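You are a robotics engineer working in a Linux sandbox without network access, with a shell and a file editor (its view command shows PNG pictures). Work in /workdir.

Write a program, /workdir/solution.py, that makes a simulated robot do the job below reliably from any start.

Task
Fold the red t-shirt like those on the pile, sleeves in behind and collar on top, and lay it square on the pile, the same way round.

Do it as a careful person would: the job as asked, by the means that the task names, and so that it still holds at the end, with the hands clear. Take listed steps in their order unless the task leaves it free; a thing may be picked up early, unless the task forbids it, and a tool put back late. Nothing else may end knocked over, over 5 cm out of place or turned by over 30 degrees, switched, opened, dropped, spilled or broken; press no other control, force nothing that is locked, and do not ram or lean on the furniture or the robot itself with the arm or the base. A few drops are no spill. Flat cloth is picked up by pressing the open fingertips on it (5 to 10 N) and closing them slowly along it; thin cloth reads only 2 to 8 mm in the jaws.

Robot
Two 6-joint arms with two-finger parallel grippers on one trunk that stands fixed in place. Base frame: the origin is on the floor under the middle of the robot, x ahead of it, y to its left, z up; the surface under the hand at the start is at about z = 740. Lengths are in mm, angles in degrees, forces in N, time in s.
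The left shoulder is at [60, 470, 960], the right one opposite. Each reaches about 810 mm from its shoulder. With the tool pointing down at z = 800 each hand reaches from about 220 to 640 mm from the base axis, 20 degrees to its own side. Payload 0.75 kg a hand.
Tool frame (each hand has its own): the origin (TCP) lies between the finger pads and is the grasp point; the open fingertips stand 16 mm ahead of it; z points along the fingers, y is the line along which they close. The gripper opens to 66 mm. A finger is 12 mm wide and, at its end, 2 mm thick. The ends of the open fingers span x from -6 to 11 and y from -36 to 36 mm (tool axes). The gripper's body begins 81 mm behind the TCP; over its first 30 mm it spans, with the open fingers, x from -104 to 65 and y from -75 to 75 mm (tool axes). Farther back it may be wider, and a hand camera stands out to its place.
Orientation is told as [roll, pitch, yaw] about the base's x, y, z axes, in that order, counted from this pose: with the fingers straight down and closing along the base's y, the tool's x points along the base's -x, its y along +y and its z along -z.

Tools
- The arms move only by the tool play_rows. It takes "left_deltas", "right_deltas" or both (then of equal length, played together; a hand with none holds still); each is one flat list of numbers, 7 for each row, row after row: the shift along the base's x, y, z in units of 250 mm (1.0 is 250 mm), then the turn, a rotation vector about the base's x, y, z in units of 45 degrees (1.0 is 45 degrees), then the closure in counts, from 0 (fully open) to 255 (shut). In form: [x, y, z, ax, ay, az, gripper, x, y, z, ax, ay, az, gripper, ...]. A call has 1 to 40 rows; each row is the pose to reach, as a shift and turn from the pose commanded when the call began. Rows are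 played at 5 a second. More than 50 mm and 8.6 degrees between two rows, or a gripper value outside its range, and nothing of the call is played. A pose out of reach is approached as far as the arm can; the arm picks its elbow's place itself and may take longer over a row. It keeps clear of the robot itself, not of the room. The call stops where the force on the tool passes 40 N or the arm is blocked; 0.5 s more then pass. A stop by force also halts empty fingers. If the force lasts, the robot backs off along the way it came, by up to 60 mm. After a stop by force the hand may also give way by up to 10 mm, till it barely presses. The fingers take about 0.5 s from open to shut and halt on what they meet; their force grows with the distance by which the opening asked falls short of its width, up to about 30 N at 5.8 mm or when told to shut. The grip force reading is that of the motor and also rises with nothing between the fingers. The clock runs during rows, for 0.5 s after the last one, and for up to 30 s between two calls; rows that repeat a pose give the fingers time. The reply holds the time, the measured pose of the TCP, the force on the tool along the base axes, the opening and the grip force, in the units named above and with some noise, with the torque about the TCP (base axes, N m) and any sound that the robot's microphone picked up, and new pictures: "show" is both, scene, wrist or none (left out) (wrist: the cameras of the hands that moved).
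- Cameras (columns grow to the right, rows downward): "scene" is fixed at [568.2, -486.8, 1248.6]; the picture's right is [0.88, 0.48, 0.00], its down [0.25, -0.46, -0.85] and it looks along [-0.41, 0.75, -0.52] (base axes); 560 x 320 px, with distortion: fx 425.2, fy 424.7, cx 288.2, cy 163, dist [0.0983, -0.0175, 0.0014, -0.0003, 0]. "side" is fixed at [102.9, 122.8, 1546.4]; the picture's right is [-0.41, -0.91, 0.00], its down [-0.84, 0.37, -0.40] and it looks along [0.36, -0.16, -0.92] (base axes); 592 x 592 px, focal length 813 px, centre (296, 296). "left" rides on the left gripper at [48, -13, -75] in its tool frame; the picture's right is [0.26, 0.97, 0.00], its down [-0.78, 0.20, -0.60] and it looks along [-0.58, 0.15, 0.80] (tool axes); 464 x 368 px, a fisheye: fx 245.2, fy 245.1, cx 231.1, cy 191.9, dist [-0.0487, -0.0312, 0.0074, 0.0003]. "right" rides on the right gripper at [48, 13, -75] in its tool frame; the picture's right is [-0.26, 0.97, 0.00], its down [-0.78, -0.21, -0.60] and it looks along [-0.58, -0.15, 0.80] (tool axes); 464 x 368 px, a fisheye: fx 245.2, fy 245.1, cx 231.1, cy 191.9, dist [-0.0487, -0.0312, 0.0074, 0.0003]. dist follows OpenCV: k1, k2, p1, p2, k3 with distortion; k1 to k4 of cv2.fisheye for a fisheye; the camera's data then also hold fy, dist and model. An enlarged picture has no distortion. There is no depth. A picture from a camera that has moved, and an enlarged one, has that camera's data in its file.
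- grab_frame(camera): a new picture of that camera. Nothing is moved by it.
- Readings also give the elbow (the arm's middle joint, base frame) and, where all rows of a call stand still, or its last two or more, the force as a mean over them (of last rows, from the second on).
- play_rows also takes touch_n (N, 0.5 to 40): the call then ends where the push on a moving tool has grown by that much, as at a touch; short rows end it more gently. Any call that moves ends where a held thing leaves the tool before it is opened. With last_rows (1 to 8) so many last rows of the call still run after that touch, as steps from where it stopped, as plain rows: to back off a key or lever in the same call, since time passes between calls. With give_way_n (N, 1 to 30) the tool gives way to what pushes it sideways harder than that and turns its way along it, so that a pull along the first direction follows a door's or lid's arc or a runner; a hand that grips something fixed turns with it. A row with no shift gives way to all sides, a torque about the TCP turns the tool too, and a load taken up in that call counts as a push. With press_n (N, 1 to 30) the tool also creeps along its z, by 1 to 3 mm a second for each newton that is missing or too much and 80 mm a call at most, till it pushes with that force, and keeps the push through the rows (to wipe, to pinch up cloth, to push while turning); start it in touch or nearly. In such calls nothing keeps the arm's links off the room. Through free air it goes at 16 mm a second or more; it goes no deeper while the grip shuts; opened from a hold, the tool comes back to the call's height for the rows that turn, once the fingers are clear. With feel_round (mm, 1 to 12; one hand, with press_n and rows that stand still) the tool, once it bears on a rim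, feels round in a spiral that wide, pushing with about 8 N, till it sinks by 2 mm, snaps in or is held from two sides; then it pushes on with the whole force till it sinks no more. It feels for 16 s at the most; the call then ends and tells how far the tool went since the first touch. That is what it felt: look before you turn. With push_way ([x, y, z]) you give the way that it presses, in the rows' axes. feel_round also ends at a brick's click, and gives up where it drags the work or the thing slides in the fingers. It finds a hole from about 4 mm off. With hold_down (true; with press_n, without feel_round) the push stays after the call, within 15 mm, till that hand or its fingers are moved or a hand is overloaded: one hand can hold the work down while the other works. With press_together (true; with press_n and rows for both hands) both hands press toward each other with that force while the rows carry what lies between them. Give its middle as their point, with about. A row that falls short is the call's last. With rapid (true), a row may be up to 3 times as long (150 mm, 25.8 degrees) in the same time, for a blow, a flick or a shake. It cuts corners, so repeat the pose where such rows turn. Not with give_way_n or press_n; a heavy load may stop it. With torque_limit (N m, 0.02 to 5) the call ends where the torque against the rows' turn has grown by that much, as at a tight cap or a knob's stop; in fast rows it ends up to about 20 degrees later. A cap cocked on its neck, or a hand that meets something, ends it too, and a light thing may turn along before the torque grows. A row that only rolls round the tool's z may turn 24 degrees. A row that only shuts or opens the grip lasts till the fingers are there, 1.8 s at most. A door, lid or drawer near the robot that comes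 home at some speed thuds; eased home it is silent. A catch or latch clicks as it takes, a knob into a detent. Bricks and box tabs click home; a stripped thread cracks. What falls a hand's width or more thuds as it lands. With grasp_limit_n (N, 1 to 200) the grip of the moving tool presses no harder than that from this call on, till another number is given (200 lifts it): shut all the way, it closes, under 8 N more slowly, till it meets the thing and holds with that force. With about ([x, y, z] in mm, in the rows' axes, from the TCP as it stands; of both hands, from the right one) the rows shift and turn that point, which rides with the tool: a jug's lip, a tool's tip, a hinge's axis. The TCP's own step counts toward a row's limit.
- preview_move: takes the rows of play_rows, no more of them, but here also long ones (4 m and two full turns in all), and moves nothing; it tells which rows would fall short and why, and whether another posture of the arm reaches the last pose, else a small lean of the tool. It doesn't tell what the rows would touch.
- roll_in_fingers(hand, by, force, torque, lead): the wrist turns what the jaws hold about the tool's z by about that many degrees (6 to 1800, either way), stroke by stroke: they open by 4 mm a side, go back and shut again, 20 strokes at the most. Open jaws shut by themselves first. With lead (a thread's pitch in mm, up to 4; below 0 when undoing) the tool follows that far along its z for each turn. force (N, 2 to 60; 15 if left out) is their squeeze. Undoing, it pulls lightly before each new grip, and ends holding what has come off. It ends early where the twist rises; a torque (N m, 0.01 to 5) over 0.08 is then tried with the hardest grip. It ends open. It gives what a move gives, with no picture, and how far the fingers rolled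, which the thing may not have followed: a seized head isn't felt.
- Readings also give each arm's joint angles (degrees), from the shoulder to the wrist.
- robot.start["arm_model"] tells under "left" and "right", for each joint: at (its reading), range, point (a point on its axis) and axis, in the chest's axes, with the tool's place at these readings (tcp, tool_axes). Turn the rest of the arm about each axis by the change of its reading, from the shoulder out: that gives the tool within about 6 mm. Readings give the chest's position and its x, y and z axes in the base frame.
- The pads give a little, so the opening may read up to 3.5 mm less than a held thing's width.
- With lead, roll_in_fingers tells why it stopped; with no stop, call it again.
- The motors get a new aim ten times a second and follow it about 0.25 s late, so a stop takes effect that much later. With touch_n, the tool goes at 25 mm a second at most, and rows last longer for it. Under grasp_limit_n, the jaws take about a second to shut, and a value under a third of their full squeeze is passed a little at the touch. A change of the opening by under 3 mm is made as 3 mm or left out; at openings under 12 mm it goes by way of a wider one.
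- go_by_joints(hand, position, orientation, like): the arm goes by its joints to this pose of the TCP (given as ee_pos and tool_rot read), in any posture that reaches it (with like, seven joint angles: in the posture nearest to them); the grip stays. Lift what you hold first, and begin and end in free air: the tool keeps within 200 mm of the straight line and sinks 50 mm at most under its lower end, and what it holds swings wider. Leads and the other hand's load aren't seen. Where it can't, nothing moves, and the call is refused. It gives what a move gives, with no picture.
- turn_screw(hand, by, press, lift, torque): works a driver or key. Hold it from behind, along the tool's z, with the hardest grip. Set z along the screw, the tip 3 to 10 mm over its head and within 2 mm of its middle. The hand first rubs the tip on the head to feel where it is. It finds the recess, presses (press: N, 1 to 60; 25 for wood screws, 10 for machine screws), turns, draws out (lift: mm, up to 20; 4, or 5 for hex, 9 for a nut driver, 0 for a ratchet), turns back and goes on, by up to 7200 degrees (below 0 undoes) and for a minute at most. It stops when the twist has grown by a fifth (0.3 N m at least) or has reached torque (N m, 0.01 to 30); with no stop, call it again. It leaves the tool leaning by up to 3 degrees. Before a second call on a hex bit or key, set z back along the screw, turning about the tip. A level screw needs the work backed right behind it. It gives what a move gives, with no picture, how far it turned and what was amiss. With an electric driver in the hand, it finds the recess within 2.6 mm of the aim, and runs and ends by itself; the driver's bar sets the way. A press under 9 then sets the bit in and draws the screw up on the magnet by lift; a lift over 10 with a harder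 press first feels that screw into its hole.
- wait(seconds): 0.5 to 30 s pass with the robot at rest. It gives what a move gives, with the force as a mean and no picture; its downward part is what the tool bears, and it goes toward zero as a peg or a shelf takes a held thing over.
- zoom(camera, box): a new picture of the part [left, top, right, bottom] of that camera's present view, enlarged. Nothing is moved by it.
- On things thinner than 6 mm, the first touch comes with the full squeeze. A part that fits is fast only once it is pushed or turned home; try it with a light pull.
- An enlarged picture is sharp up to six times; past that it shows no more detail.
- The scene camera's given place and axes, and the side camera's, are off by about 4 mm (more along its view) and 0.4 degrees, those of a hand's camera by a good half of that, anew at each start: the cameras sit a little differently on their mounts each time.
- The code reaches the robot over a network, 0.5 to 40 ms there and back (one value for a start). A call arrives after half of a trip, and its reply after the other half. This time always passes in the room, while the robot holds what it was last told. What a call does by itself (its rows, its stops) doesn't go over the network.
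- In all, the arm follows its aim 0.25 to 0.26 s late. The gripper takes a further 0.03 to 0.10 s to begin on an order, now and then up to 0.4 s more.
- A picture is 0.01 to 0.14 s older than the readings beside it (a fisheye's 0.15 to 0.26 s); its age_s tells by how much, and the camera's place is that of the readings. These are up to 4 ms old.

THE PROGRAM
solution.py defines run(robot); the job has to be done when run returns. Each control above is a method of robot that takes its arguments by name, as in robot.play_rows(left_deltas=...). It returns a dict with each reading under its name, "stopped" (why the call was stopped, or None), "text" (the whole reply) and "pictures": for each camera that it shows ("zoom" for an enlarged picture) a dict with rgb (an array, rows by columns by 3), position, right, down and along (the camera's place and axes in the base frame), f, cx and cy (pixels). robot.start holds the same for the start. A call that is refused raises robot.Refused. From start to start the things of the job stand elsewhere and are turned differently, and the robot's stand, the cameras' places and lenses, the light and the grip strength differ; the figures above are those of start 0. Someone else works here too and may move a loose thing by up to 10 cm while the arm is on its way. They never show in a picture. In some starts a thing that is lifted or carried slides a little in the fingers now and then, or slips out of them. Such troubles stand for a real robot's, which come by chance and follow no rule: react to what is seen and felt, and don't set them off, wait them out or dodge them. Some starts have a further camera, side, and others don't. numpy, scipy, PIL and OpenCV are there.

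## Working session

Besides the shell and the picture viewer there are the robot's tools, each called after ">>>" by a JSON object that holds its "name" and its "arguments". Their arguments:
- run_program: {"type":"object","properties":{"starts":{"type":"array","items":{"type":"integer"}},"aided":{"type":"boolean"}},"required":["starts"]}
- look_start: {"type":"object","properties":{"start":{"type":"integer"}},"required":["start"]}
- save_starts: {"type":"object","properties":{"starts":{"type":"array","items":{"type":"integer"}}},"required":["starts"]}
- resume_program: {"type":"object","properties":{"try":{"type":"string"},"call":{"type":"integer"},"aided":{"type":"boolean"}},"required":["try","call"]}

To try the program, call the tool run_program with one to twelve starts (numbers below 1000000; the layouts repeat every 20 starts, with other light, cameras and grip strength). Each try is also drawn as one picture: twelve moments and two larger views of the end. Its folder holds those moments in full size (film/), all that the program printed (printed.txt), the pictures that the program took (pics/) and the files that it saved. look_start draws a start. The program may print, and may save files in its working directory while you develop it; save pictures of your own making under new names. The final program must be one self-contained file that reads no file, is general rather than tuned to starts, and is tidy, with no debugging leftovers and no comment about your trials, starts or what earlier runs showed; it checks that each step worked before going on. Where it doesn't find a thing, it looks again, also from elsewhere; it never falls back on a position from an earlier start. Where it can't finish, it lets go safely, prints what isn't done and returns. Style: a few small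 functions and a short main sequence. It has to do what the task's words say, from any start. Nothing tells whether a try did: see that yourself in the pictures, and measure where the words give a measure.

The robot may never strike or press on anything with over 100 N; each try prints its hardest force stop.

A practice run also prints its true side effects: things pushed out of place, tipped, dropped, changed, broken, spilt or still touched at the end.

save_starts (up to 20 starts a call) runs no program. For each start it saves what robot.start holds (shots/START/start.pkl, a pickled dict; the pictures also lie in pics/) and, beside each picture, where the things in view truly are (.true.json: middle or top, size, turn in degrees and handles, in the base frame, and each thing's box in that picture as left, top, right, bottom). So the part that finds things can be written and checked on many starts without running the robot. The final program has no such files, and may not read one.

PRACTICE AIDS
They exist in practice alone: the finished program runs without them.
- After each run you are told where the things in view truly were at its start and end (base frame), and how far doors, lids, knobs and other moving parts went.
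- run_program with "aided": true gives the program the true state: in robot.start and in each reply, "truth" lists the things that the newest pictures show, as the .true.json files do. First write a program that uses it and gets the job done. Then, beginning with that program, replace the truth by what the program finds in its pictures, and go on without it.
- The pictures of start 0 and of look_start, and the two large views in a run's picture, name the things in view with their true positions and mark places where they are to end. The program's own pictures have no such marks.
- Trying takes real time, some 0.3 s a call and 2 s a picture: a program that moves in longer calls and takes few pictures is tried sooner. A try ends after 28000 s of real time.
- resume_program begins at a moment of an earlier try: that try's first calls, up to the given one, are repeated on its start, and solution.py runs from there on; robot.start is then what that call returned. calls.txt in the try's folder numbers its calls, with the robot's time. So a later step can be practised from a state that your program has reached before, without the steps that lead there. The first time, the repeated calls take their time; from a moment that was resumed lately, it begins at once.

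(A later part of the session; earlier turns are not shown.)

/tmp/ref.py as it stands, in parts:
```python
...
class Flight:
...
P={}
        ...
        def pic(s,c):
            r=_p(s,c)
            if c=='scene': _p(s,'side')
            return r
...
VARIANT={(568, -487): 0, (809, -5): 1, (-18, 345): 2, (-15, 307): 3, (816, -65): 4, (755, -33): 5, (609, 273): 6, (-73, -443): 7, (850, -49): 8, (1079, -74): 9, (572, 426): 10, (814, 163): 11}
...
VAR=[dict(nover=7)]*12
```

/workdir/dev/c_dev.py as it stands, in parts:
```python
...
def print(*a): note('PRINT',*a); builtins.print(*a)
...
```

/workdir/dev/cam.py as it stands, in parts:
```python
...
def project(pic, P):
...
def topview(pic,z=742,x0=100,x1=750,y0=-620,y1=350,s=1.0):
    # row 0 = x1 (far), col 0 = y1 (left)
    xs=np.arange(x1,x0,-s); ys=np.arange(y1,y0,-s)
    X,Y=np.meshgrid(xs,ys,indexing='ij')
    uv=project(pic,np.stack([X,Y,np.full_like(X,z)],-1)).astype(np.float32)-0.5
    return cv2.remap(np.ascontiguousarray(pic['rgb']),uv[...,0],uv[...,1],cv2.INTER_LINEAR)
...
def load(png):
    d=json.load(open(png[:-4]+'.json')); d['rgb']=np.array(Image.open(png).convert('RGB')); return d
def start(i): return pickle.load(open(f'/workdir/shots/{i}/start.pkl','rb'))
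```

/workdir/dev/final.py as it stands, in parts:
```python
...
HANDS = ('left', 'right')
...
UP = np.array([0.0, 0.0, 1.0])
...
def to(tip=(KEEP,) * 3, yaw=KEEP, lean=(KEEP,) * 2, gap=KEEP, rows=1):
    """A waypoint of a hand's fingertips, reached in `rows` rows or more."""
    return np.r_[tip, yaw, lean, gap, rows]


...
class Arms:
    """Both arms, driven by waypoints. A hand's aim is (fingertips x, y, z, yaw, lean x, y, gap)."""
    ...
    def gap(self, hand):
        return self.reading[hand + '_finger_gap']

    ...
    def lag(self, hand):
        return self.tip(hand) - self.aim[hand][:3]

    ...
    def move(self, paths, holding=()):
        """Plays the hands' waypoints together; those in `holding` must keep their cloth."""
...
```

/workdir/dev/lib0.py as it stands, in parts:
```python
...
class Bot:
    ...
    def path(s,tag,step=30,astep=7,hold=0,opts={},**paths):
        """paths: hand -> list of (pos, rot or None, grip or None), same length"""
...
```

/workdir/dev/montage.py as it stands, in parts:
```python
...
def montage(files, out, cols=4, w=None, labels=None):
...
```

View /workdir/dev/m1.png

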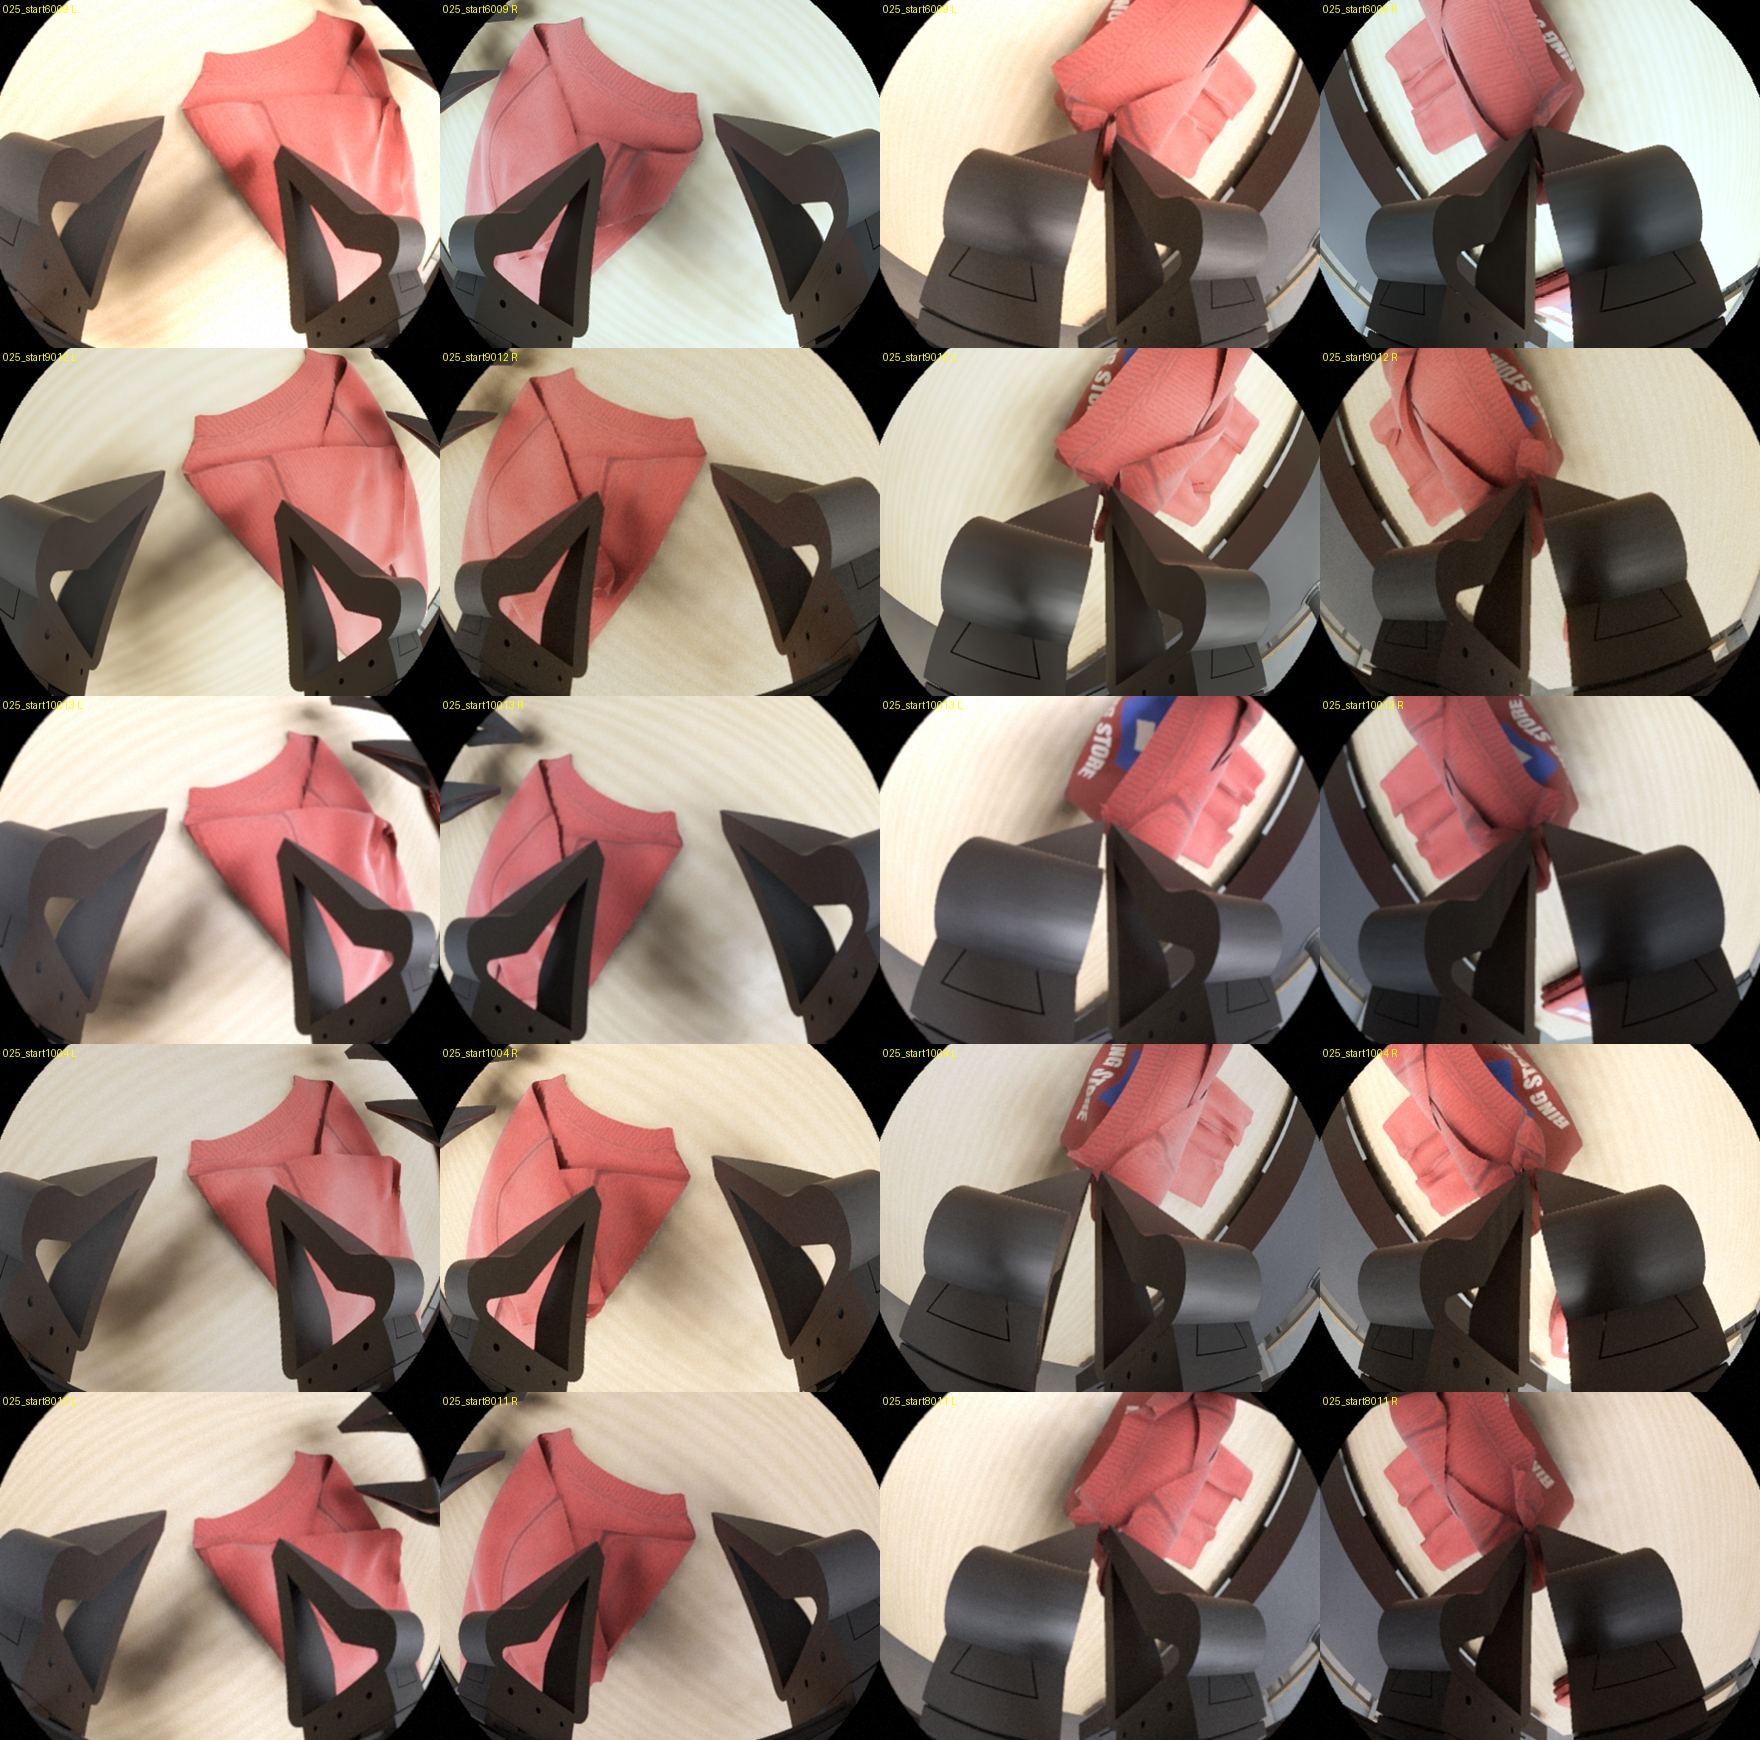

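```bash
cd /workdir; diff runs/024_start221/solution.py runs/025_start6009/solution.py; python3 - <<'E'
import json
d=json.load(open('/workdir/shots/11014/pics/000_side.true.json'))
print(json.dumps(d)[:2500])
E
cat dev/c_dev.py | head -60; cat dev/widths.txt | head -70
```

```text
693c693
<     corner, drop = place(end, FOLDED / 2), place(end, held - (16, 5))
---
>     corner, drop = place(end, FOLDED / 2), place(end, held - (13, 5))
810c810
<     goal = vec(*place(pile.pose, (-7, -2)), pile.pose[2])
---
>     goal = vec(*place(pile.pose, (-3, -2)), pile.pose[2])
{"time_s": 0.0, "things": [{"name": "red t-shirt", "centre": [421.0, 0.0, 742.0], "corners": [[536.0, -253.0, 743.0], [536.0, 252.0, 743.0], [190.0, 166.0, 742.0], [189.0, -167.0, 742.0]], "top_z": 748.0, "own_corners": [[189.0, -167.0, 742.0], [190.0, 166.0, 742.0], [536.0, 252.0, 743.0], [536.0, -253.0, 743.0]], "lies_open": 1.0, "neck": [624.0, 0.0, 742.0], "box": [48, 157, 521, 592]}, {"name": "folded red t-shirt", "centre": [442.0, -400.0, 792.0], "size": [189.0, 229.0, 21.0], "yaw": -114.0, "tilt": 0, "foot_top_z": [782.0, 802.0], "box": [456, 56, 592, 212]}, {"name": "folded red t-shirt", "centre": [447.0, -396.0, 771.0], "size": [189.0, 229.0, 21.0], "yaw": -113.0, "tilt": 0, "foot_top_z": [758.0, 783.0], "box": [434, 105, 592, 223]}, {"name": "folded red t-shirt", "centre": [439.0, -397.0, 750.0], "size": [189.0, 229.0, 21.0], "yaw": -115.0, "tilt": 0, "foot_top_z": [738.0, 762.0], "box": [436, 113, 592, 234]}]}

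import time, builtins, traceback, sys
np.set_printoptions(precision=1, suppress=True, linewidth=220)
def note(*a):
    with open('log.txt','a') as f: builtins.print(*a,file=f)
def snap(arms,*cams):
    for c in cams:
        if c in HANDS or c in arms.fixed_cameras: arms.picture(c)
T0=time.time(); TR={}
def truth(arms,which):
    if which!='folded' and 'red' in TR: t=TR['red']; note('TRUE red',{k:t[k] for k in t if k not in('name','box')})
    if which!='red' and 'top' in TR: t=TR['top']; note('TRUE top',t['centre'],t['yaw']+90,t['tilt'])
_picture=Arms.picture
def picture(s,camera):
    g=s.robot.grab_frame
    class R:
        def grab_frame(_,camera):
            r=g(camera=camera)
            for t in r.get('truth') or []:
                if t['name'].startswith('red'): TR['red']=t
                if t['name'].startswith('folded') and t['centre'][2]>783: TR['top']=t
            return r
    real=s.robot; s.robot=R()
    try: return _picture(s,camera)
    finally: s.robot=real
Arms.picture=picture
_play=Arms.play
def play(s,aims):
    try: return _play(s,aims)
    finally:
        l=s.reading; fr=sys._getframe(2)
        for h in aims: note(f"  {fr.f_code.co_name}:{fr.f_lineno} t={l['time_s']:.1f}/{time.time()-T0:.0f} {h[0]} aim={s.aim[h][:6]} lag={s.lag(h)} F={l[h+'_wrist_force']} gap={s.gap(h)}")
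        x=[x for x in l['text'].split('\n') if x and not x.startswith(('left_','right_','time_s','chest','left joints','right joints'))]
        if x: note('   >>',l['stopped'],x)
Arms.play=play
def _logged(cls):
    loc=cls.locate
    def locate(s,pics,anywhere=False):
        v,seen=loc(s,pics,anywhere); note('survey' if s.z<770 else 'pile',s.pose,getattr(s,'sides',None),getattr(s,'size',None),'seen',round(seen,2)); truth(None,'red' if s.z<770 else 'both' if s.z>805 else 'folded'); return v,seen
    cls.locate=locate
_logged(Shirt); _logged(Packet)
_po=pinch_once
def pinch_once(arms,thing,grips,hover):
    r=_po(arms,thing,grips,hover)
    for h in grips: note('pinch',h,arms.gap(h),'shift',r[h],'lean',arms.aim[h][4:6],'skew',np.degrees(arms.skew[h].as_rotvec()))
    return r
def variant(robot): return VARIANT.get(tuple(int(round(v)) for v in robot.start['pictures']['scene']['position'][:2]),0)
P={}

def print(*a): note('PRINT',*a); builtins.print(*a)
_run=run
def run(robot):
    v=VAR[variant(robot)]; P.update(BASE); P.update(v); note(v)
    if P.get('noside'):
        _i=Arms.__init__
        def init(s,r):
            _i(s,r); s.fixed_cameras=[c for c in s.fixed_cameras if c!='side']
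        Arms.__init__=init
        _p=Arms.picture
        def pic(s,c):
020_start14 [[182, 439], [198, 226], [200, 232]]
020_start18 [[186, 437], [200, 223], [208, 221]]
020_start22 [[186, 441], [194, 224], [202, 222]]
020_start23 [[170, 439], [202, 216], [202, 221]]
020_start24 [[179, 441], [193, 218], [197, 221]]
020_start27 [[170, 442], [189, 218], [191, 219]]
020_start28 [[177, 440], [198, 236], [202, 233]]
020_start29 [[189, 440], [213, 216], [217, 218]]
020_start30 [[174, 441], [201, 223], [203, 227]]
020_start31 [[180, 441], [195, 223], [195, 223]]
020_start32 [[180, 442], [198, 239], [210, 239]]
020_start37 [[178, 439], [192, 223], [196, 224]]
021_start14 [[170, 428], [178, 235], [192, 230]]
021_start18 [[177, 428], [206, 223], [201, 222]]
021_start22 [[178, 434], [193, 231], [196, 226]]
021_start23 [[191, 438], [190, 228], [195, 225]]
021_start24 [[184, 432], [192, 233], [196, 234]]
021_start27 [[187, 442], [200, 229], [201, 231]]
021_start28 [[172, 440], [196, 229], [200, 231]]
021_start29 [[196, 442], [208, 240], [212, 239]]
021_start30 [[181, 439], [205, 222], [206, 225]]
021_start31 [[184, 436], [186, 219], [187, 218]]
021_start32 [[192, 437], [195, 233], [203, 228]]
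021_start37 [[182, 432], [197, 216], [203, 218]]
022_start13 [[170, 438], [191, 225], [196, 226]]
022_start20 [[187, 437], [201, 228], [207, 228]]
022_start21 [[182, 429], [203, 222], [201, 229]]
022_start25 [[185, 440], [196, 229], [200, 223]]
022_start26 [[177, 432], [181, 228], [186, 225]]
022_start35 [[173, 436], [191, 225], [198, 223]]
022_start39 [[173, 434], [181, 223], [193, 223]]
022_start50 [[166, 434], [196, 222], [199, 220]]
022_start52 [[168, 439], [198, 220], [202, 222]]
022_start55 [[174, 307], [191, 221], [122, 221]]
022_start57 [[181, 420], [192, 222], [197, 227]]
022_start59 [[175, 439], [182, 217], [187, 220]]
023_start0 [[167, 442], [181, 225], [191, 227]]
023_start1 [[168, 441], [175, 232], [173, 231]]
023_start10 [[172, 427], [194, 230], [201, 233]]
023_start11 [[177, 433], [192, 238], [200, 238]]
023_start2 [[170, 448], [189, 222], [192, 218]]
023_start3 [[164, 440], [181, 233], [187, 231]]
023_start4 [[171, 434], [193, 226], [207, 224]]
023_start5 [[169, 432], [194, 235], [202, 227]]
023_start6 [[167, 422], [177, 228], [183, 226]]
023_start7 [[169, 439], [189, 228], [192, 233]]
023_start8 [[165, 443], [191, 222], [196, 224]]
023_start9 [[170, 430], [202, 231], [201, 234]]
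```

```bash
cd /workdir/dev; cp final.py final_v25.py; cat > xlog.py <<'E'


import time, builtins, traceback, sys
np.set_printoptions(precision=1, suppress=True, linewidth=220)
def note(*a):
    with open('log.txt','a') as f: builtins.print(*a,file=f)
TR={}; P={}; NP=[0]
def look(arms,tag,cams=('side','scene','left','right')):
    for c in cams:
        if c in HANDS or c in arms.fixed_cameras:
            r=arms.robot.grab_frame(camera=c); keep(r)
            import json; from PIL import Image
            p=dict(r['pictures'][c]); Image.fromarray(p.pop('rgb')).save(f'x_{tag}_{c}.png')
            json.dump({k:(v.tolist() if hasattr(v,'tolist') else v) for k,v in p.items()},open(f'x_{tag}_{c}.json','w'))
def keep(r):
    for t in r.get('truth') or []:
        if t['name'].startswith('red'): TR['red']=t
        if t['name'].startswith('folded') and t['centre'][2]>783: TR['top']=t
def truth(which):
    if which!='folded' and 'red' in TR: t=TR['red']; note('TRUE red',{k:t[k] for k in t if k not in('name','box')})
    if which!='red' and 'top' in TR: t=TR['top']; note('TRUE top',t['centre'],t['yaw']+90,t['tilt'])
_picture=Arms.picture
def picture(s,camera):
    g=s.robot.grab_frame
    class R:
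        def grab_frame(_,camera):
            r=g(camera=camera); keep(r); return r
    real=s.robot; s.robot=R()
    try: return _picture(s,camera)
    finally: s.robot=real
Arms.picture=picture
_play=Arms.play
def play(s,aims):
    try: return _play(s,aims)
    finally:
        l=s.reading; fr=sys._getframe(2)
        for h in aims: note(f"  {fr.f_code.co_name}:{fr.f_lineno} t={l['time_s']:.1f} {h[0]} aim={s.aim[h][:6]} lag={s.lag(h)} F={l[h+'_wrist_force']} gap={s.gap(h)}")
        x=[x for x in l['text'].split('\n') if x and not x.startswith(('left_','right_','time_s','chest','left joints','right joints'))]
        if x: note('   >>',l['stopped'],x)
Arms.play=play
def _logged(cls):
    loc=cls.locate
    def locate(s,pics,anywhere=False):
        v,seen=loc(s,pics,anywhere); note('survey' if s.z<770 else 'pile',s.pose,getattr(s,'sides',None),getattr(s,'size',None),'seen',round(seen,2)); truth('red' if s.z<770 else 'both' if s.z>805 else 'folded'); return v,seen
    cls.locate=locate
_logged(Shirt); _logged(Packet)
_po=pinch_once
def pinch_once(arms,thing,grips,hover):
    r=_po(arms,thing,grips,hover)
    for h in grips: note('pinch',h,arms.gap(h),'shift',r[h],'lean',arms.aim[h][4:6],'skew',np.degrees(arms.skew[h].as_rotvec()))
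    return r
_ns=near_shift
def near_shift(pic,polygon,point,z):
    r=_ns(pic,polygon,point,z); note('near',pic.get('hand'),point,r); return r
def print(*a): note('PRINT',*a); builtins.print(*a)
def variant(robot): return VARIANT.get(tuple(int(round(v)) for v in robot.start['pictures']['scene']['position'][:2]),0)
_run=run
def run(robot):
    v=VAR[variant(robot)]; P.update(BASE); P.update(v); note(v)
    try: _run(robot)
    except Done: pass
class Done(Exception): pass
BASE={}; VAR=[{}]; VARIANT={}
E
cat > x1.py <<'E'
_lg=let_go
def let_go(arms,sweeps,rise=100):
    if len(sweeps)==2 and abs(arms.aim['left'][0]-arms.aim['right'][0])<60 and arms.aim['left'][0]<330:
        look(arms,'1land')
        tips = {h: arms.aim[h][:3] + np.r_[sweep, 8] for h, sweep in sweeps.items()}
        arms.move({h: [to(gap=min(arms.gap(h) + 20, 66))] for h in tips})
        look(arms,'2open',('side','left','right'))
        arms.move({h: [to(tip, rows=3)] for h, tip in tips.items()})
        look(arms,'3swept',('side','left','right'))
        arms.move({h: [to(tip + UP * rise, lean=(0, 0), rows=3)] for h, tip in tips.items()})
    else: _lg(arms,sweeps,rise)
_oh=onto_hem
def onto_hem(arms,shirt,paths):
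    look(arms,'0pulled',('side',))
    r=_oh(arms,shirt,paths); look(arms,'0fly',('side','scene')); return r
def turn_round(arms,packet):
    look(arms,'4done',('side',)); raise Done
E
cat final_v25.py xlog.py x1.py > ../solution.py; python3 mock.py 0 | tail -3
```

```text
0 time 79 calls 81 pile [ 411. -410.    0.]
```

>>> {"name": "run_program", "arguments": {"starts": [6009,9012,10013,221,219,222,4007,3006,8011,1004,2005,5008], "aided": true}}

```text
start 6009: the program ran to its end; ended at 100 s after 81 calls; force stops 0; side effects: none; picture: runs/027_start6009/film.png
truly, at the start (base frame, mm): red t-shirt middle [421.0, 0.0, 742.0], its own corners (two of the hem, then the upper outer ends) [[189.0, -167.0, 742.0], [190.0, 166.0, 742.0], [536.0, 252.0, 743.0], [536.0, -253.0, 743.0]], the middle of its top edge [624.0, 0.0, 742.0], 100% lying open; folded red t-shirt middle [342.0, -442.0, 792.0], turned -74.0 degrees; folded red t-shirt middle [347.0, -434.0, 771.0], turned -73.0 degrees; folded red t-shirt middle [344.0, -439.0, 750.0], turned -76.0 degrees
truly, at the end (base frame, mm): red t-shirt middle [326.0, -6.0, 754.0], its own corners (two of the hem, then the upper outer ends) [[245.0, -33.0, 753.0], [258.0, 16.0, 750.0], [300.0, -25.0, 752.0], [290.0, 24.0, 759.0]], the middle of its top edge [212.0, -19.0, 742.0], 28% lying open; folded red t-shirt middle [342.0, -442.0, 792.0], turned -74.0 degrees; folded red t-shirt middle [347.0, -434.0, 771.0], turned -73.0 degrees; folded red t-shirt middle [344.0, -439.0, 750.0], turned -76.0 degrees

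start 9012: the program ran to its end; ended at 111 s after 89 calls; force stops 0; side effects: none; picture: runs/027_start9012/film.png
truly, at the start (base frame, mm): red t-shirt middle [421.0, 0.0, 742.0], its own corners (two of the hem, then the upper outer ends) [[190.0, -167.0, 742.0], [190.0, 166.0, 742.0], [536.0, 252.0, 743.0], [536.0, -252.0, 743.0]], the middle of its top edge [624.0, 0.0, 742.0], 100% lying open; folded red t-shirt middle [456.0, -419.0, 792.0], turned -113.0 degrees; folded red t-shirt middle [461.0, -415.0, 771.0], turned -112.0 degrees; folded red t-shirt middle [453.0, -417.0, 750.0], turned -115.0 degrees
truly, at the end (base frame, mm): red t-shirt middle [337.0, -7.0, 755.0], its own corners (two of the hem, then the upper outer ends) [[244.0, -38.0, 754.0], [251.0, 4.0, 751.0], [328.0, -23.0, 745.0], [318.0, 38.0, 753.0]], the middle of its top edge [225.0, -9.0, 745.0], 25% lying open; folded red t-shirt middle [456.0, -419.0, 792.0], turned -113.0 degrees; folded red t-shirt middle [461.0, -415.0, 771.0], turned -112.0 degrees; folded red t-shirt middle [453.0, -417.0, 750.0], turned -115.0 degrees

start 10013: the program ran to its end; ended at 92 s after 83 calls; force stops 0; side effects: none; picture: runs/027_start10013/film.png
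truly, at the start (base frame, mm): red t-shirt middle [421.0, 0.0, 742.0], its own corners (two of the hem, then the upper outer ends) [[189.0, -167.0, 742.0], [190.0, 166.0, 742.0], [536.0, 252.0, 743.0], [536.0, -253.0, 743.0]], the middle of its top edge [624.0, 0.0, 742.0], 100% lying open; folded red t-shirt middle [386.0, -448.0, 792.0], turned -65.0 degrees; folded red t-shirt middle [389.0, -445.0, 771.0], turned -64.0 degrees; folded red t-shirt middle [387.0, -453.0, 750.0], turned -66.0 degrees
truly, at the end (base frame, mm): red t-shirt middle [327.0, -29.0, 753.0], its own corners (two of the hem, then the upper outer ends) [[217.0, -76.0, 756.0], [216.0, -12.0, 755.0], [303.0, -77.0, 750.0], [329.0, 13.0, 759.0]], the middle of its top edge [225.0, -31.0, 747.0], 27% lying open; folded red t-shirt middle [386.0, -448.0, 792.0], turned -65.0 degrees; folded red t-shirt middle [389.0, -445.0, 771.0], turned -64.0 degrees; folded red t-shirt middle [387.0, -453.0, 750.0], turned -66.0 degrees

start 221: the program ran to its end; ended at 103 s after 83 calls; force stops 0; side effects: none; picture: runs/027_start221/film.png
truly, at the start (base frame, mm): red t-shirt middle [421.0, 0.0, 742.0], its own corners (two of the hem, then the upper outer ends) [[189.0, -167.0, 742.0], [190.0, 166.0, 742.0], [536.0, 252.0, 743.0], [536.0, -253.0, 743.0]], the middle of its top edge [624.0, 0.0, 742.0], 100% lying open; folded red t-shirt middle [376.0, -444.0, 792.0], turned -85.0 degrees; folded red t-shirt middle [383.0, -434.0, 771.0], turned -84.0 degrees; folded red t-shirt middle [378.0, -443.0, 750.0], turned -86.0 degrees
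truly, at the end (base frame, mm): red t-shirt middle [328.0, -14.0, 755.0], its own corners (two of the hem, then the upper outer ends) [[242.0, -37.0, 754.0], [244.0, -1.0, 756.0], [282.0, -47.0, 753.0], [290.0, 14.0, 753.0]], the middle of its top edge [220.0, -26.0, 742.0], 27% lying open; folded red t-shirt middle [376.0, -444.0, 792.0], turned -85.0 degrees; folded red t-shirt middle [383.0, -434.0, 771.0], turned -84.0 degrees; folded red t-shirt middle [378.0, -443.0, 750.0], turned -86.0 degrees

start 219: the program ran to its end; ended at 102 s after 84 calls; force stops 0; side effects: none; picture: runs/027_start219/film.png
truly, at the start (base frame, mm): red t-shirt middle [421.0, 0.0, 742.0], its own corners (two of the hem, then the upper outer ends) [[189.0, -167.0, 742.0], [190.0, 166.0, 742.0], [536.0, 252.0, 743.0], [536.0, -253.0, 743.0]], the middle of its top edge [624.0, 0.0, 742.0], 100% lying open; folded red t-shirt middle [374.0, -435.0, 792.0], turned -108.0 degrees; folded red t-shirt middle [379.0, -434.0, 771.0], turned -107.0 degrees; folded red t-shirt middle [372.0, -437.0, 750.0], turned -110.0 degrees
truly, at the end (base frame, mm): red t-shirt middle [325.0, -22.0, 755.0], its own corners (two of the hem, then the upper outer ends) [[237.0, -55.0, 756.0], [229.0, -9.0, 757.0], [283.0, -50.0, 749.0], [307.0, 10.0, 754.0]], the middle of its top edge [218.0, -25.0, 751.0], 26% lying open; folded red t-shirt middle [374.0, -435.0, 792.0], turned -108.0 degrees; folded red t-shirt middle [379.0, -434.0, 771.0], turned -107.0 degrees; folded red t-shirt middle [372.0, -437.0, 750.0], turned -110.0 degrees

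start 222: the program ran to its end; ended at 115 s after 97 calls; force stops 0; side effects: none; picture: runs/027_start222/film.png
truly, at the start (base frame, mm): red t-shirt middle [421.0, 0.0, 742.0], its own corners (two of the hem, then the upper outer ends) [[189.0, -167.0, 742.0], [190.0, 166.0, 742.0], [536.0, 252.0, 743.0], [536.0, -253.0, 743.0]], the middle of its top edge [624.0, 0.0, 742.0], 100% lying open; folded red t-shirt middle [305.0, -353.0, 792.0], turned -89.0 degrees; folded red t-shirt middle [312.0, -346.0, 771.0], turned -88.0 degrees; folded red t-shirt middle [305.0, -354.0, 750.0], turned -90.0 degrees
truly, at the end (base frame, mm): red t-shirt middle [318.0, -14.0, 754.0], its own corners (two of the hem, then the upper outer ends) [[251.0, -34.0, 754.0], [250.0, -2.0, 754.0], [270.0, -48.0, 748.0], [284.0, 37.0, 759.0]], the middle of its top edge [199.0, -24.0, 742.0], 26% lying open; folded red t-shirt middle [305.0, -353.0, 792.0], turned -89.0 degrees; folded red t-shirt middle [312.0, -346.0, 771.0], turned -88.0 degrees; folded red t-shirt middle [305.0, -354.0, 750.0], turned -90.0 degrees

start 4007: the program ran to its end; ended at 100 s after 83 calls; force stops 0; side effects: none; picture: runs/027_start4007/film.png
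truly, at the start (base frame, mm): red t-shirt middle [421.0, 0.0, 742.0], its own corners (two of the hem, then the upper outer ends) [[189.0, -167.0, 742.0], [190.0, 166.0, 742.0], [536.0, 252.0, 743.0], [536.0, -253.0, 743.0]], the middle of its top edge [624.0, 0.0, 742.0], 100% lying open; folded red t-shirt middle [404.0, -438.0, 792.0], turned -108.0 degrees; folded red t-shirt middle [409.0, -438.0, 771.0], turned -106.0 degrees; folded red t-shirt middle [402.0, -440.0, 750.0], turned -109.0 degrees
truly, at the end (base frame, mm): red t-shirt middle [327.0, -29.0, 754.0], its own corners (two of the hem, then the upper outer ends) [[249.0, -60.0, 752.0], [248.0, -24.0, 757.0], [272.0, -69.0, 753.0], [298.0, 16.0, 757.0]], the middle of its top edge [216.0, -44.0, 742.0], 27% lying open; folded red t-shirt middle [404.0, -438.0, 792.0], turned -108.0 degrees; folded red t-shirt middle [409.0, -438.0, 771.0], turned -106.0 degrees; folded red t-shirt middle [402.0, -440.0, 750.0], turned -109.0 degrees

start 3006: the program ran to its end; ended at 97 s after 86 calls; force stops 0; side effects: none; picture: runs/027_start3006/film.png
truly, at the start (base frame, mm): red t-shirt middle [421.0, 0.0, 742.0], its own corners (two of the hem, then the upper outer ends) [[190.0, -167.0, 742.0], [190.0, 166.0, 742.0], [536.0, 252.0, 743.0], [536.0, -252.0, 743.0]], the middle of its top edge [624.0, 0.0, 742.0], 100% lying open; folded red t-shirt middle [348.0, -373.0, 792.0], turned -96.0 degrees; folded red t-shirt middle [353.0, -372.0, 771.0], turned -95.0 degrees; folded red t-shirt middle [347.0, -380.0, 750.0], turned -97.0 degrees
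truly, at the end (base frame, mm): red t-shirt middle [319.0, -18.0, 754.0], its own corners (two of the hem, then the upper outer ends) [[233.0, -37.0, 753.0], [235.0, -2.0, 751.0], [321.0, -63.0, 755.0], [285.0, 26.0, 753.0]], the middle of its top edge [203.0, -32.0, 742.0], 26% lying open; folded red t-shirt middle [348.0, -373.0, 792.0], turned -96.0 degrees; folded red t-shirt middle [353.0, -372.0, 771.0], turned -95.0 degrees; folded red t-shirt middle [347.0, -380.0, 750.0], turned -97.0 degrees

start 8011: the program ran to its end; ended at 114 s after 91 calls; force stops 0; side effects: none; picture: runs/027_start8011/film.png
truly, at the start (base frame, mm): red t-shirt middle [421.0, 0.0, 742.0], its own corners (two of the hem, then the upper outer ends) [[189.0, -167.0, 742.0], [190.0, 166.0, 742.0], [536.0, 252.0, 743.0], [536.0, -253.0, 743.0]], the middle of its top edge [624.0, 0.0, 742.0], 100% lying open; folded red t-shirt middle [404.0, -440.0, 792.0], turned -63.0 degrees; folded red t-shirt middle [406.0, -437.0, 771.0], turned -62.0 degrees; folded red t-shirt middle [405.0, -446.0, 750.0], turned -64.0 degrees
truly, at the end (base frame, mm): red t-shirt middle [320.0, -27.0, 755.0], its own corners (two of the hem, then the upper outer ends) [[239.0, -47.0, 752.0], [236.0, -22.0, 755.0], [297.0, -59.0, 752.0], [293.0, -4.0, 754.0]], the middle of its top edge [255.0, -26.0, 763.0], 24% lying open; folded red t-shirt middle [404.0, -440.0, 792.0], turned -63.0 degrees; folded red t-shirt middle [406.0, -437.0, 771.0], turned -62.0 degrees; folded red t-shirt middle [405.0, -446.0, 750.0], turned -64.0 degrees

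start 1004: the program ran to its end; ended at 97 s after 87 calls; force stops 0; side effects: none; picture: runs/027_start1004/film.png
truly, at the start (base frame, mm): red t-shirt middle [421.0, 0.0, 742.0], its own corners (two of the hem, then the upper outer ends) [[190.0, -167.0, 742.0], [190.0, 166.0, 742.0], [536.0, 252.0, 743.0], [536.0, -252.0, 743.0]], the middle of its top edge [624.0, 0.0, 742.0], 100% lying open; folded red t-shirt middle [390.0, -422.0, 792.0], turned -117.0 degrees; folded red t-shirt middle [395.0, -415.0, 771.0], turned -116.0 degrees; folded red t-shirt middle [387.0, -419.0, 750.0], turned -119.0 degrees
truly, at the end (base frame, mm): red t-shirt middle [335.0, -21.0, 754.0], its own corners (two of the hem, then the upper outer ends) [[243.0, -39.0, 754.0], [250.0, -9.0, 754.0], [305.0, -49.0, 748.0], [299.0, 18.0, 753.0]], the middle of its top edge [227.0, -34.0, 750.0], 26% lying open; folded red t-shirt middle [390.0, -422.0, 792.0], turned -117.0 degrees; folded red t-shirt middle [395.0, -415.0, 771.0], turned -116.0 degrees; folded red t-shirt middle [387.0, -419.0, 750.0], turned -119.0 degrees

start 2005: the program ran to its end; ended at 91 s after 84 calls; force stops 0; side effects: none; picture: runs/027_start2005/film.png
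truly, at the start (base frame, mm): red t-shirt middle [421.0, 0.0, 742.0], its own corners (two of the hem, then the upper outer ends) [[189.0, -167.0, 742.0], [190.0, 166.0, 742.0], [536.0, 252.0, 743.0], [536.0, -253.0, 743.0]], the middle of its top edge [624.0, 0.0, 742.0], 100% lying open; folded red t-shirt middle [390.0, -401.0, 792.0], turned -98.0 degrees; folded red t-shirt middle [396.0, -402.0, 771.0], turned -97.0 degrees; folded red t-shirt middle [389.0, -409.0, 750.0], turned -99.0 degrees
truly, at the end (base frame, mm): red t-shirt middle [332.0, -19.0, 755.0], its own corners (two of the hem, then the upper outer ends) [[247.0, -41.0, 750.0], [245.0, -8.0, 756.0], [274.0, -28.0, 754.0], [321.0, -6.0, 752.0]], the middle of its top edge [226.0, -22.0, 742.0], 26% lying open; folded red t-shirt middle [390.0, -401.0, 792.0], turned -98.0 degrees; folded red t-shirt middle [396.0, -402.0, 771.0], turned -97.0 degrees; folded red t-shirt middle [389.0, -409.0, 750.0], turned -99.0 degrees

start 5008: the program ran to its end; ended at 94 s after 83 calls; force stops 0; side effects: none; picture: runs/027_start5008/film.png
truly, at the start (base frame, mm): red t-shirt middle [421.0, 0.0, 742.0], its own corners (two of the hem, then the upper outer ends) [[189.0, -167.0, 742.0], [190.0, 166.0, 742.0], [536.0, 252.0, 743.0], [536.0, -253.0, 743.0]], the middle of its top edge [624.0, 0.0, 742.0], 100% lying open; folded red t-shirt middle [355.0, -356.0, 792.0], turned -98.0 degrees; folded red t-shirt middle [361.0, -358.0, 771.0], turned -97.0 degrees; folded red t-shirt middle [354.0, -365.0, 750.0], turned -100.0 degrees
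truly, at the end (base frame, mm): red t-shirt middle [326.0, -39.0, 754.0], its own corners (two of the hem, then the upper outer ends) [[238.0, -80.0, 750.0], [231.0, -24.0, 756.0], [278.0, -81.0, 753.0], [294.0, -6.0, 754.0]], the middle of its top edge [220.0, -56.0, 747.0], 27% lying open; folded red t-shirt middle [355.0, -356.0, 792.0], turned -98.0 degrees; folded red t-shirt middle [361.0, -358.0, 771.0], turned -97.0 degrees; folded red t-shirt middle [354.0, -365.0, 750.0], turned -100.0 degrees
```

```bash
cd /workdir/dev; cat > xs.py <<'E'
# xs.py RUN tags starts : rectified side views of the tagged moments
import sys,glob,os,numpy as np
from cam import *; from montage import montage
run=sys.argv[1]; tags=sys.argv[2].split(','); ims=[];L=[]
for st in sys.argv[3:]:
    for t in tags:
        f=f'/workdir/runs/{run}_start{st}/x_{t}.png'
        if not os.path.exists(f): ims.append(np.zeros((300,300,3),np.uint8)); L.append(''); continue
        p=load(f)
        if t.endswith('side'): im=topview(p,z=755,x0=170,x1=510,y0=-190,y1=150,s=1.1) if t[0]!='0' else topview(p,z=750,x0=170,x1=710,y0=-290,y1=250,s=1.75)
        elif t.endswith('scene'):
            u,v=np.int32(project(p,[330,-20,800])); im=np.pad(p['rgb'],((200,200),(200,200),(0,0)))[v+110:v+290,u+110:u+290]
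        else: im=p['rgb'][:,48:416]
        ims.append(im); L.append(f'{st} {t}')
montage(ims,'/workdir/dev/m1.png',len(tags) if len(tags)>3 else 6,300,L)
E
python3 xs.py 027 0pulled_side,0fly_side,1land_side,2open_side,3swept_side,4done_side 6009 9012 221 219 222 8011; grep -A22 "pinch left" ../runs/027_start6009/log.txt | tail -32 | cut -c1-200
```

```text
  pinch_once:610 t=78.7 l aim=[593.5  62.6 781.8 130.  -15.3  24.4] lag=[-1.3 -1.4  0.2] F=[1.3, -0.7, 1.8] gap=53.0
  pinch_once:610 t=78.7 r aim=[ 598.4  -90.3  781.8 -130.   -13.6  -22.5] lag=[-4.4  0.2 -1.4] F=[-2.2, -1.1, 1.0] gap=53.5
near left [602.7  70.3] [-0.3 -9.7]
near right [607.6 -98. ] [ 1.7 -5.3]
  pinch_once:619 t=80.1 l aim=[594.4  54.3 758.8 130.  -15.3  24.4] lag=[-2.1  6.5 -4.9] F=[-5.1, 4.4, 2.9] gap=53.0
  pinch_once:619 t=80.1 r aim=[ 604.5  -95.8  760.2 -130.   -13.6  -22.5] lag=[-7.7 -0.1 -2.4] F=[-3.8, -1.4, 0.8] gap=53.5
  pinch_once:619 t=81.4 l aim=[595.3  46.3 741.7 130.  -15.3  24.4] lag=[ 4.3  7.7 11.2] F=[-12.3, 11.3, 16.0] gap=52.5
  pinch_once:619 t=81.4 r aim=[ 607.8  -95.5  739.2 -130.   -13.6  -22.5] lag=[-5.3  0.1  6.9] F=[-11.0, -7.4, 11.5] gap=53.0
  pinch_once:621 t=83.7 l aim=[587.3  39.7 740.2 130.  -15.3  24.4] lag=[ 8.9  1.5 14. ] F=[-0.6, 2.7, 11.6] gap=3.5
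  pinch_once:621 t=83.7 r aim=[ 599.9  -88.8  737.8 -130.   -13.6  -22.5] lag=[ 4.6 -1.3  9.3] F=[4.4, 2.1, 8.5] gap=3.8
  pinch_once:622 t=84.6 l aim=[585.2  46.2 751.  130.  -15.3  24.4] lag=[ 3.1 -0.8  3.6] F=[7.5, -6.1, 5.3] gap=3.5
--
pinch left 3.5 shift [-0.3 -9.7] lean [-15.3  24.4] skew [ 4.7  3.6 -1.1]
pinch right 3.5 shift [ 1.7 -5.3] lean [-13.6 -22.5] skew [-2.5  1.8 -0.4]
  fold:678 t=85.7 l aim=[634.3  41.7 759.  130.    0.    0. ] lag=[-0.2  3.7 -0.9] F=[-0.7, 0.3, 1.8] gap=3.5
  fold:678 t=85.7 r aim=[ 641.4  -81.4  759.  -130.     0.     0. ] lag=[-3.1 -4.8 -1.5] F=[-1.4, -1.5, 1.4] gap=3.5
  onto_hem:651 t=89.2 l aim=[408.7  41.2 919.9 102.7   0.    8.9] lag=[  1.7   2.  -12.4] F=[6.1, -6.0, -0.3] gap=3.2
  onto_hem:651 t=89.2 r aim=[ 412.9  -83.3  921.6 -100.6    0.    -8.9] lag=[-0.  -0.7 -9.9] F=[4.5, 4.2, -1.1] gap=3.2
near left [243.9  61.2] [-0.8 13.7]
near right [ 246.1 -106.9] [-12.5  15.9]
  fold:681 t=91.9 l aim=[252.6  51.6 773.   83.7   0.   15. ] lag=[4.3 1.6 6.1] F=[-0.4, -0.7, 1.8] gap=3.2
  fold:681 t=91.9 r aim=[254.8 -73.8 773.  -80.3   0.  -15. ] lag=[ 1.8 -2.6  7.1] F=[0.4, 0.7, 1.1] gap=3.2
  let_go:925 t=93.4 l aim=[252.6  51.6 773.   83.7   0.   15. ] lag=[2.2 1.5 5. ] F=[-0.3, 0.0, 1.9] gap=23.2
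  let_go:925 t=93.4 r aim=[254.8 -73.8 773.  -80.3   0.  -15. ] lag=[ 1.2 -2.8  6. ] F=[0.2, 0.5, 0.9] gap=23.2
  let_go:927 t=94.9 l aim=[233.4  66.1 781.   83.7   0.   15. ] lag=[-1.8  2.5 -4. ] F=[2.2, -3.1, -2.2] gap=23.2
  let_go:927 t=94.9 r aim=[237.2 -90.1 781.  -80.3   0.  -15. ] lag=[-3.3 -2.4 -2.2] F=[1.6, 3.0, -2.2] gap=23.2
  let_go:929 t=96.7 l aim=[233.4  66.1 881.   83.7   0.    0. ] lag=[ 1.2  6.8 -7.5] F=[-0.4, 0.7, -2.0] gap=23.2
  let_go:929 t=96.7 r aim=[237.2 -90.1 881.  -80.3   0.    0. ] lag=[-1.  -5.5 -6.1] F=[0.0, -1.1, -1.2] gap=23.2
  survey:486 t=99.8 l aim=[ 300.  200. 1010.    0.    0.    0.] lag=[-1.8 -0.2 -3.9] F=[-1.5, 0.2, -1.8] gap=66.0
  survey:486 t=99.8 r aim=[ 300. -200. 1010.    0.    0.    0.] lag=[-2.3  0.4 -4. ] F=[-0.1, 0.9, -1.6] gap=66.0
survey [319.   -9.5 179.6] None [224.7 201.6  -0.3] seen 1.0
TRUE red {'centre': [326.0, -6.0, 754.0], 'corners': [[420.0, -90.0, 762.0], [431.0, 76.0, 755.0], [212.0, 80.0, 755.0], [223.0, -95.0, 770.0]], 'top_z': 785.0, 'own_corners': [[245.0, -33.0, 753.0], 
```

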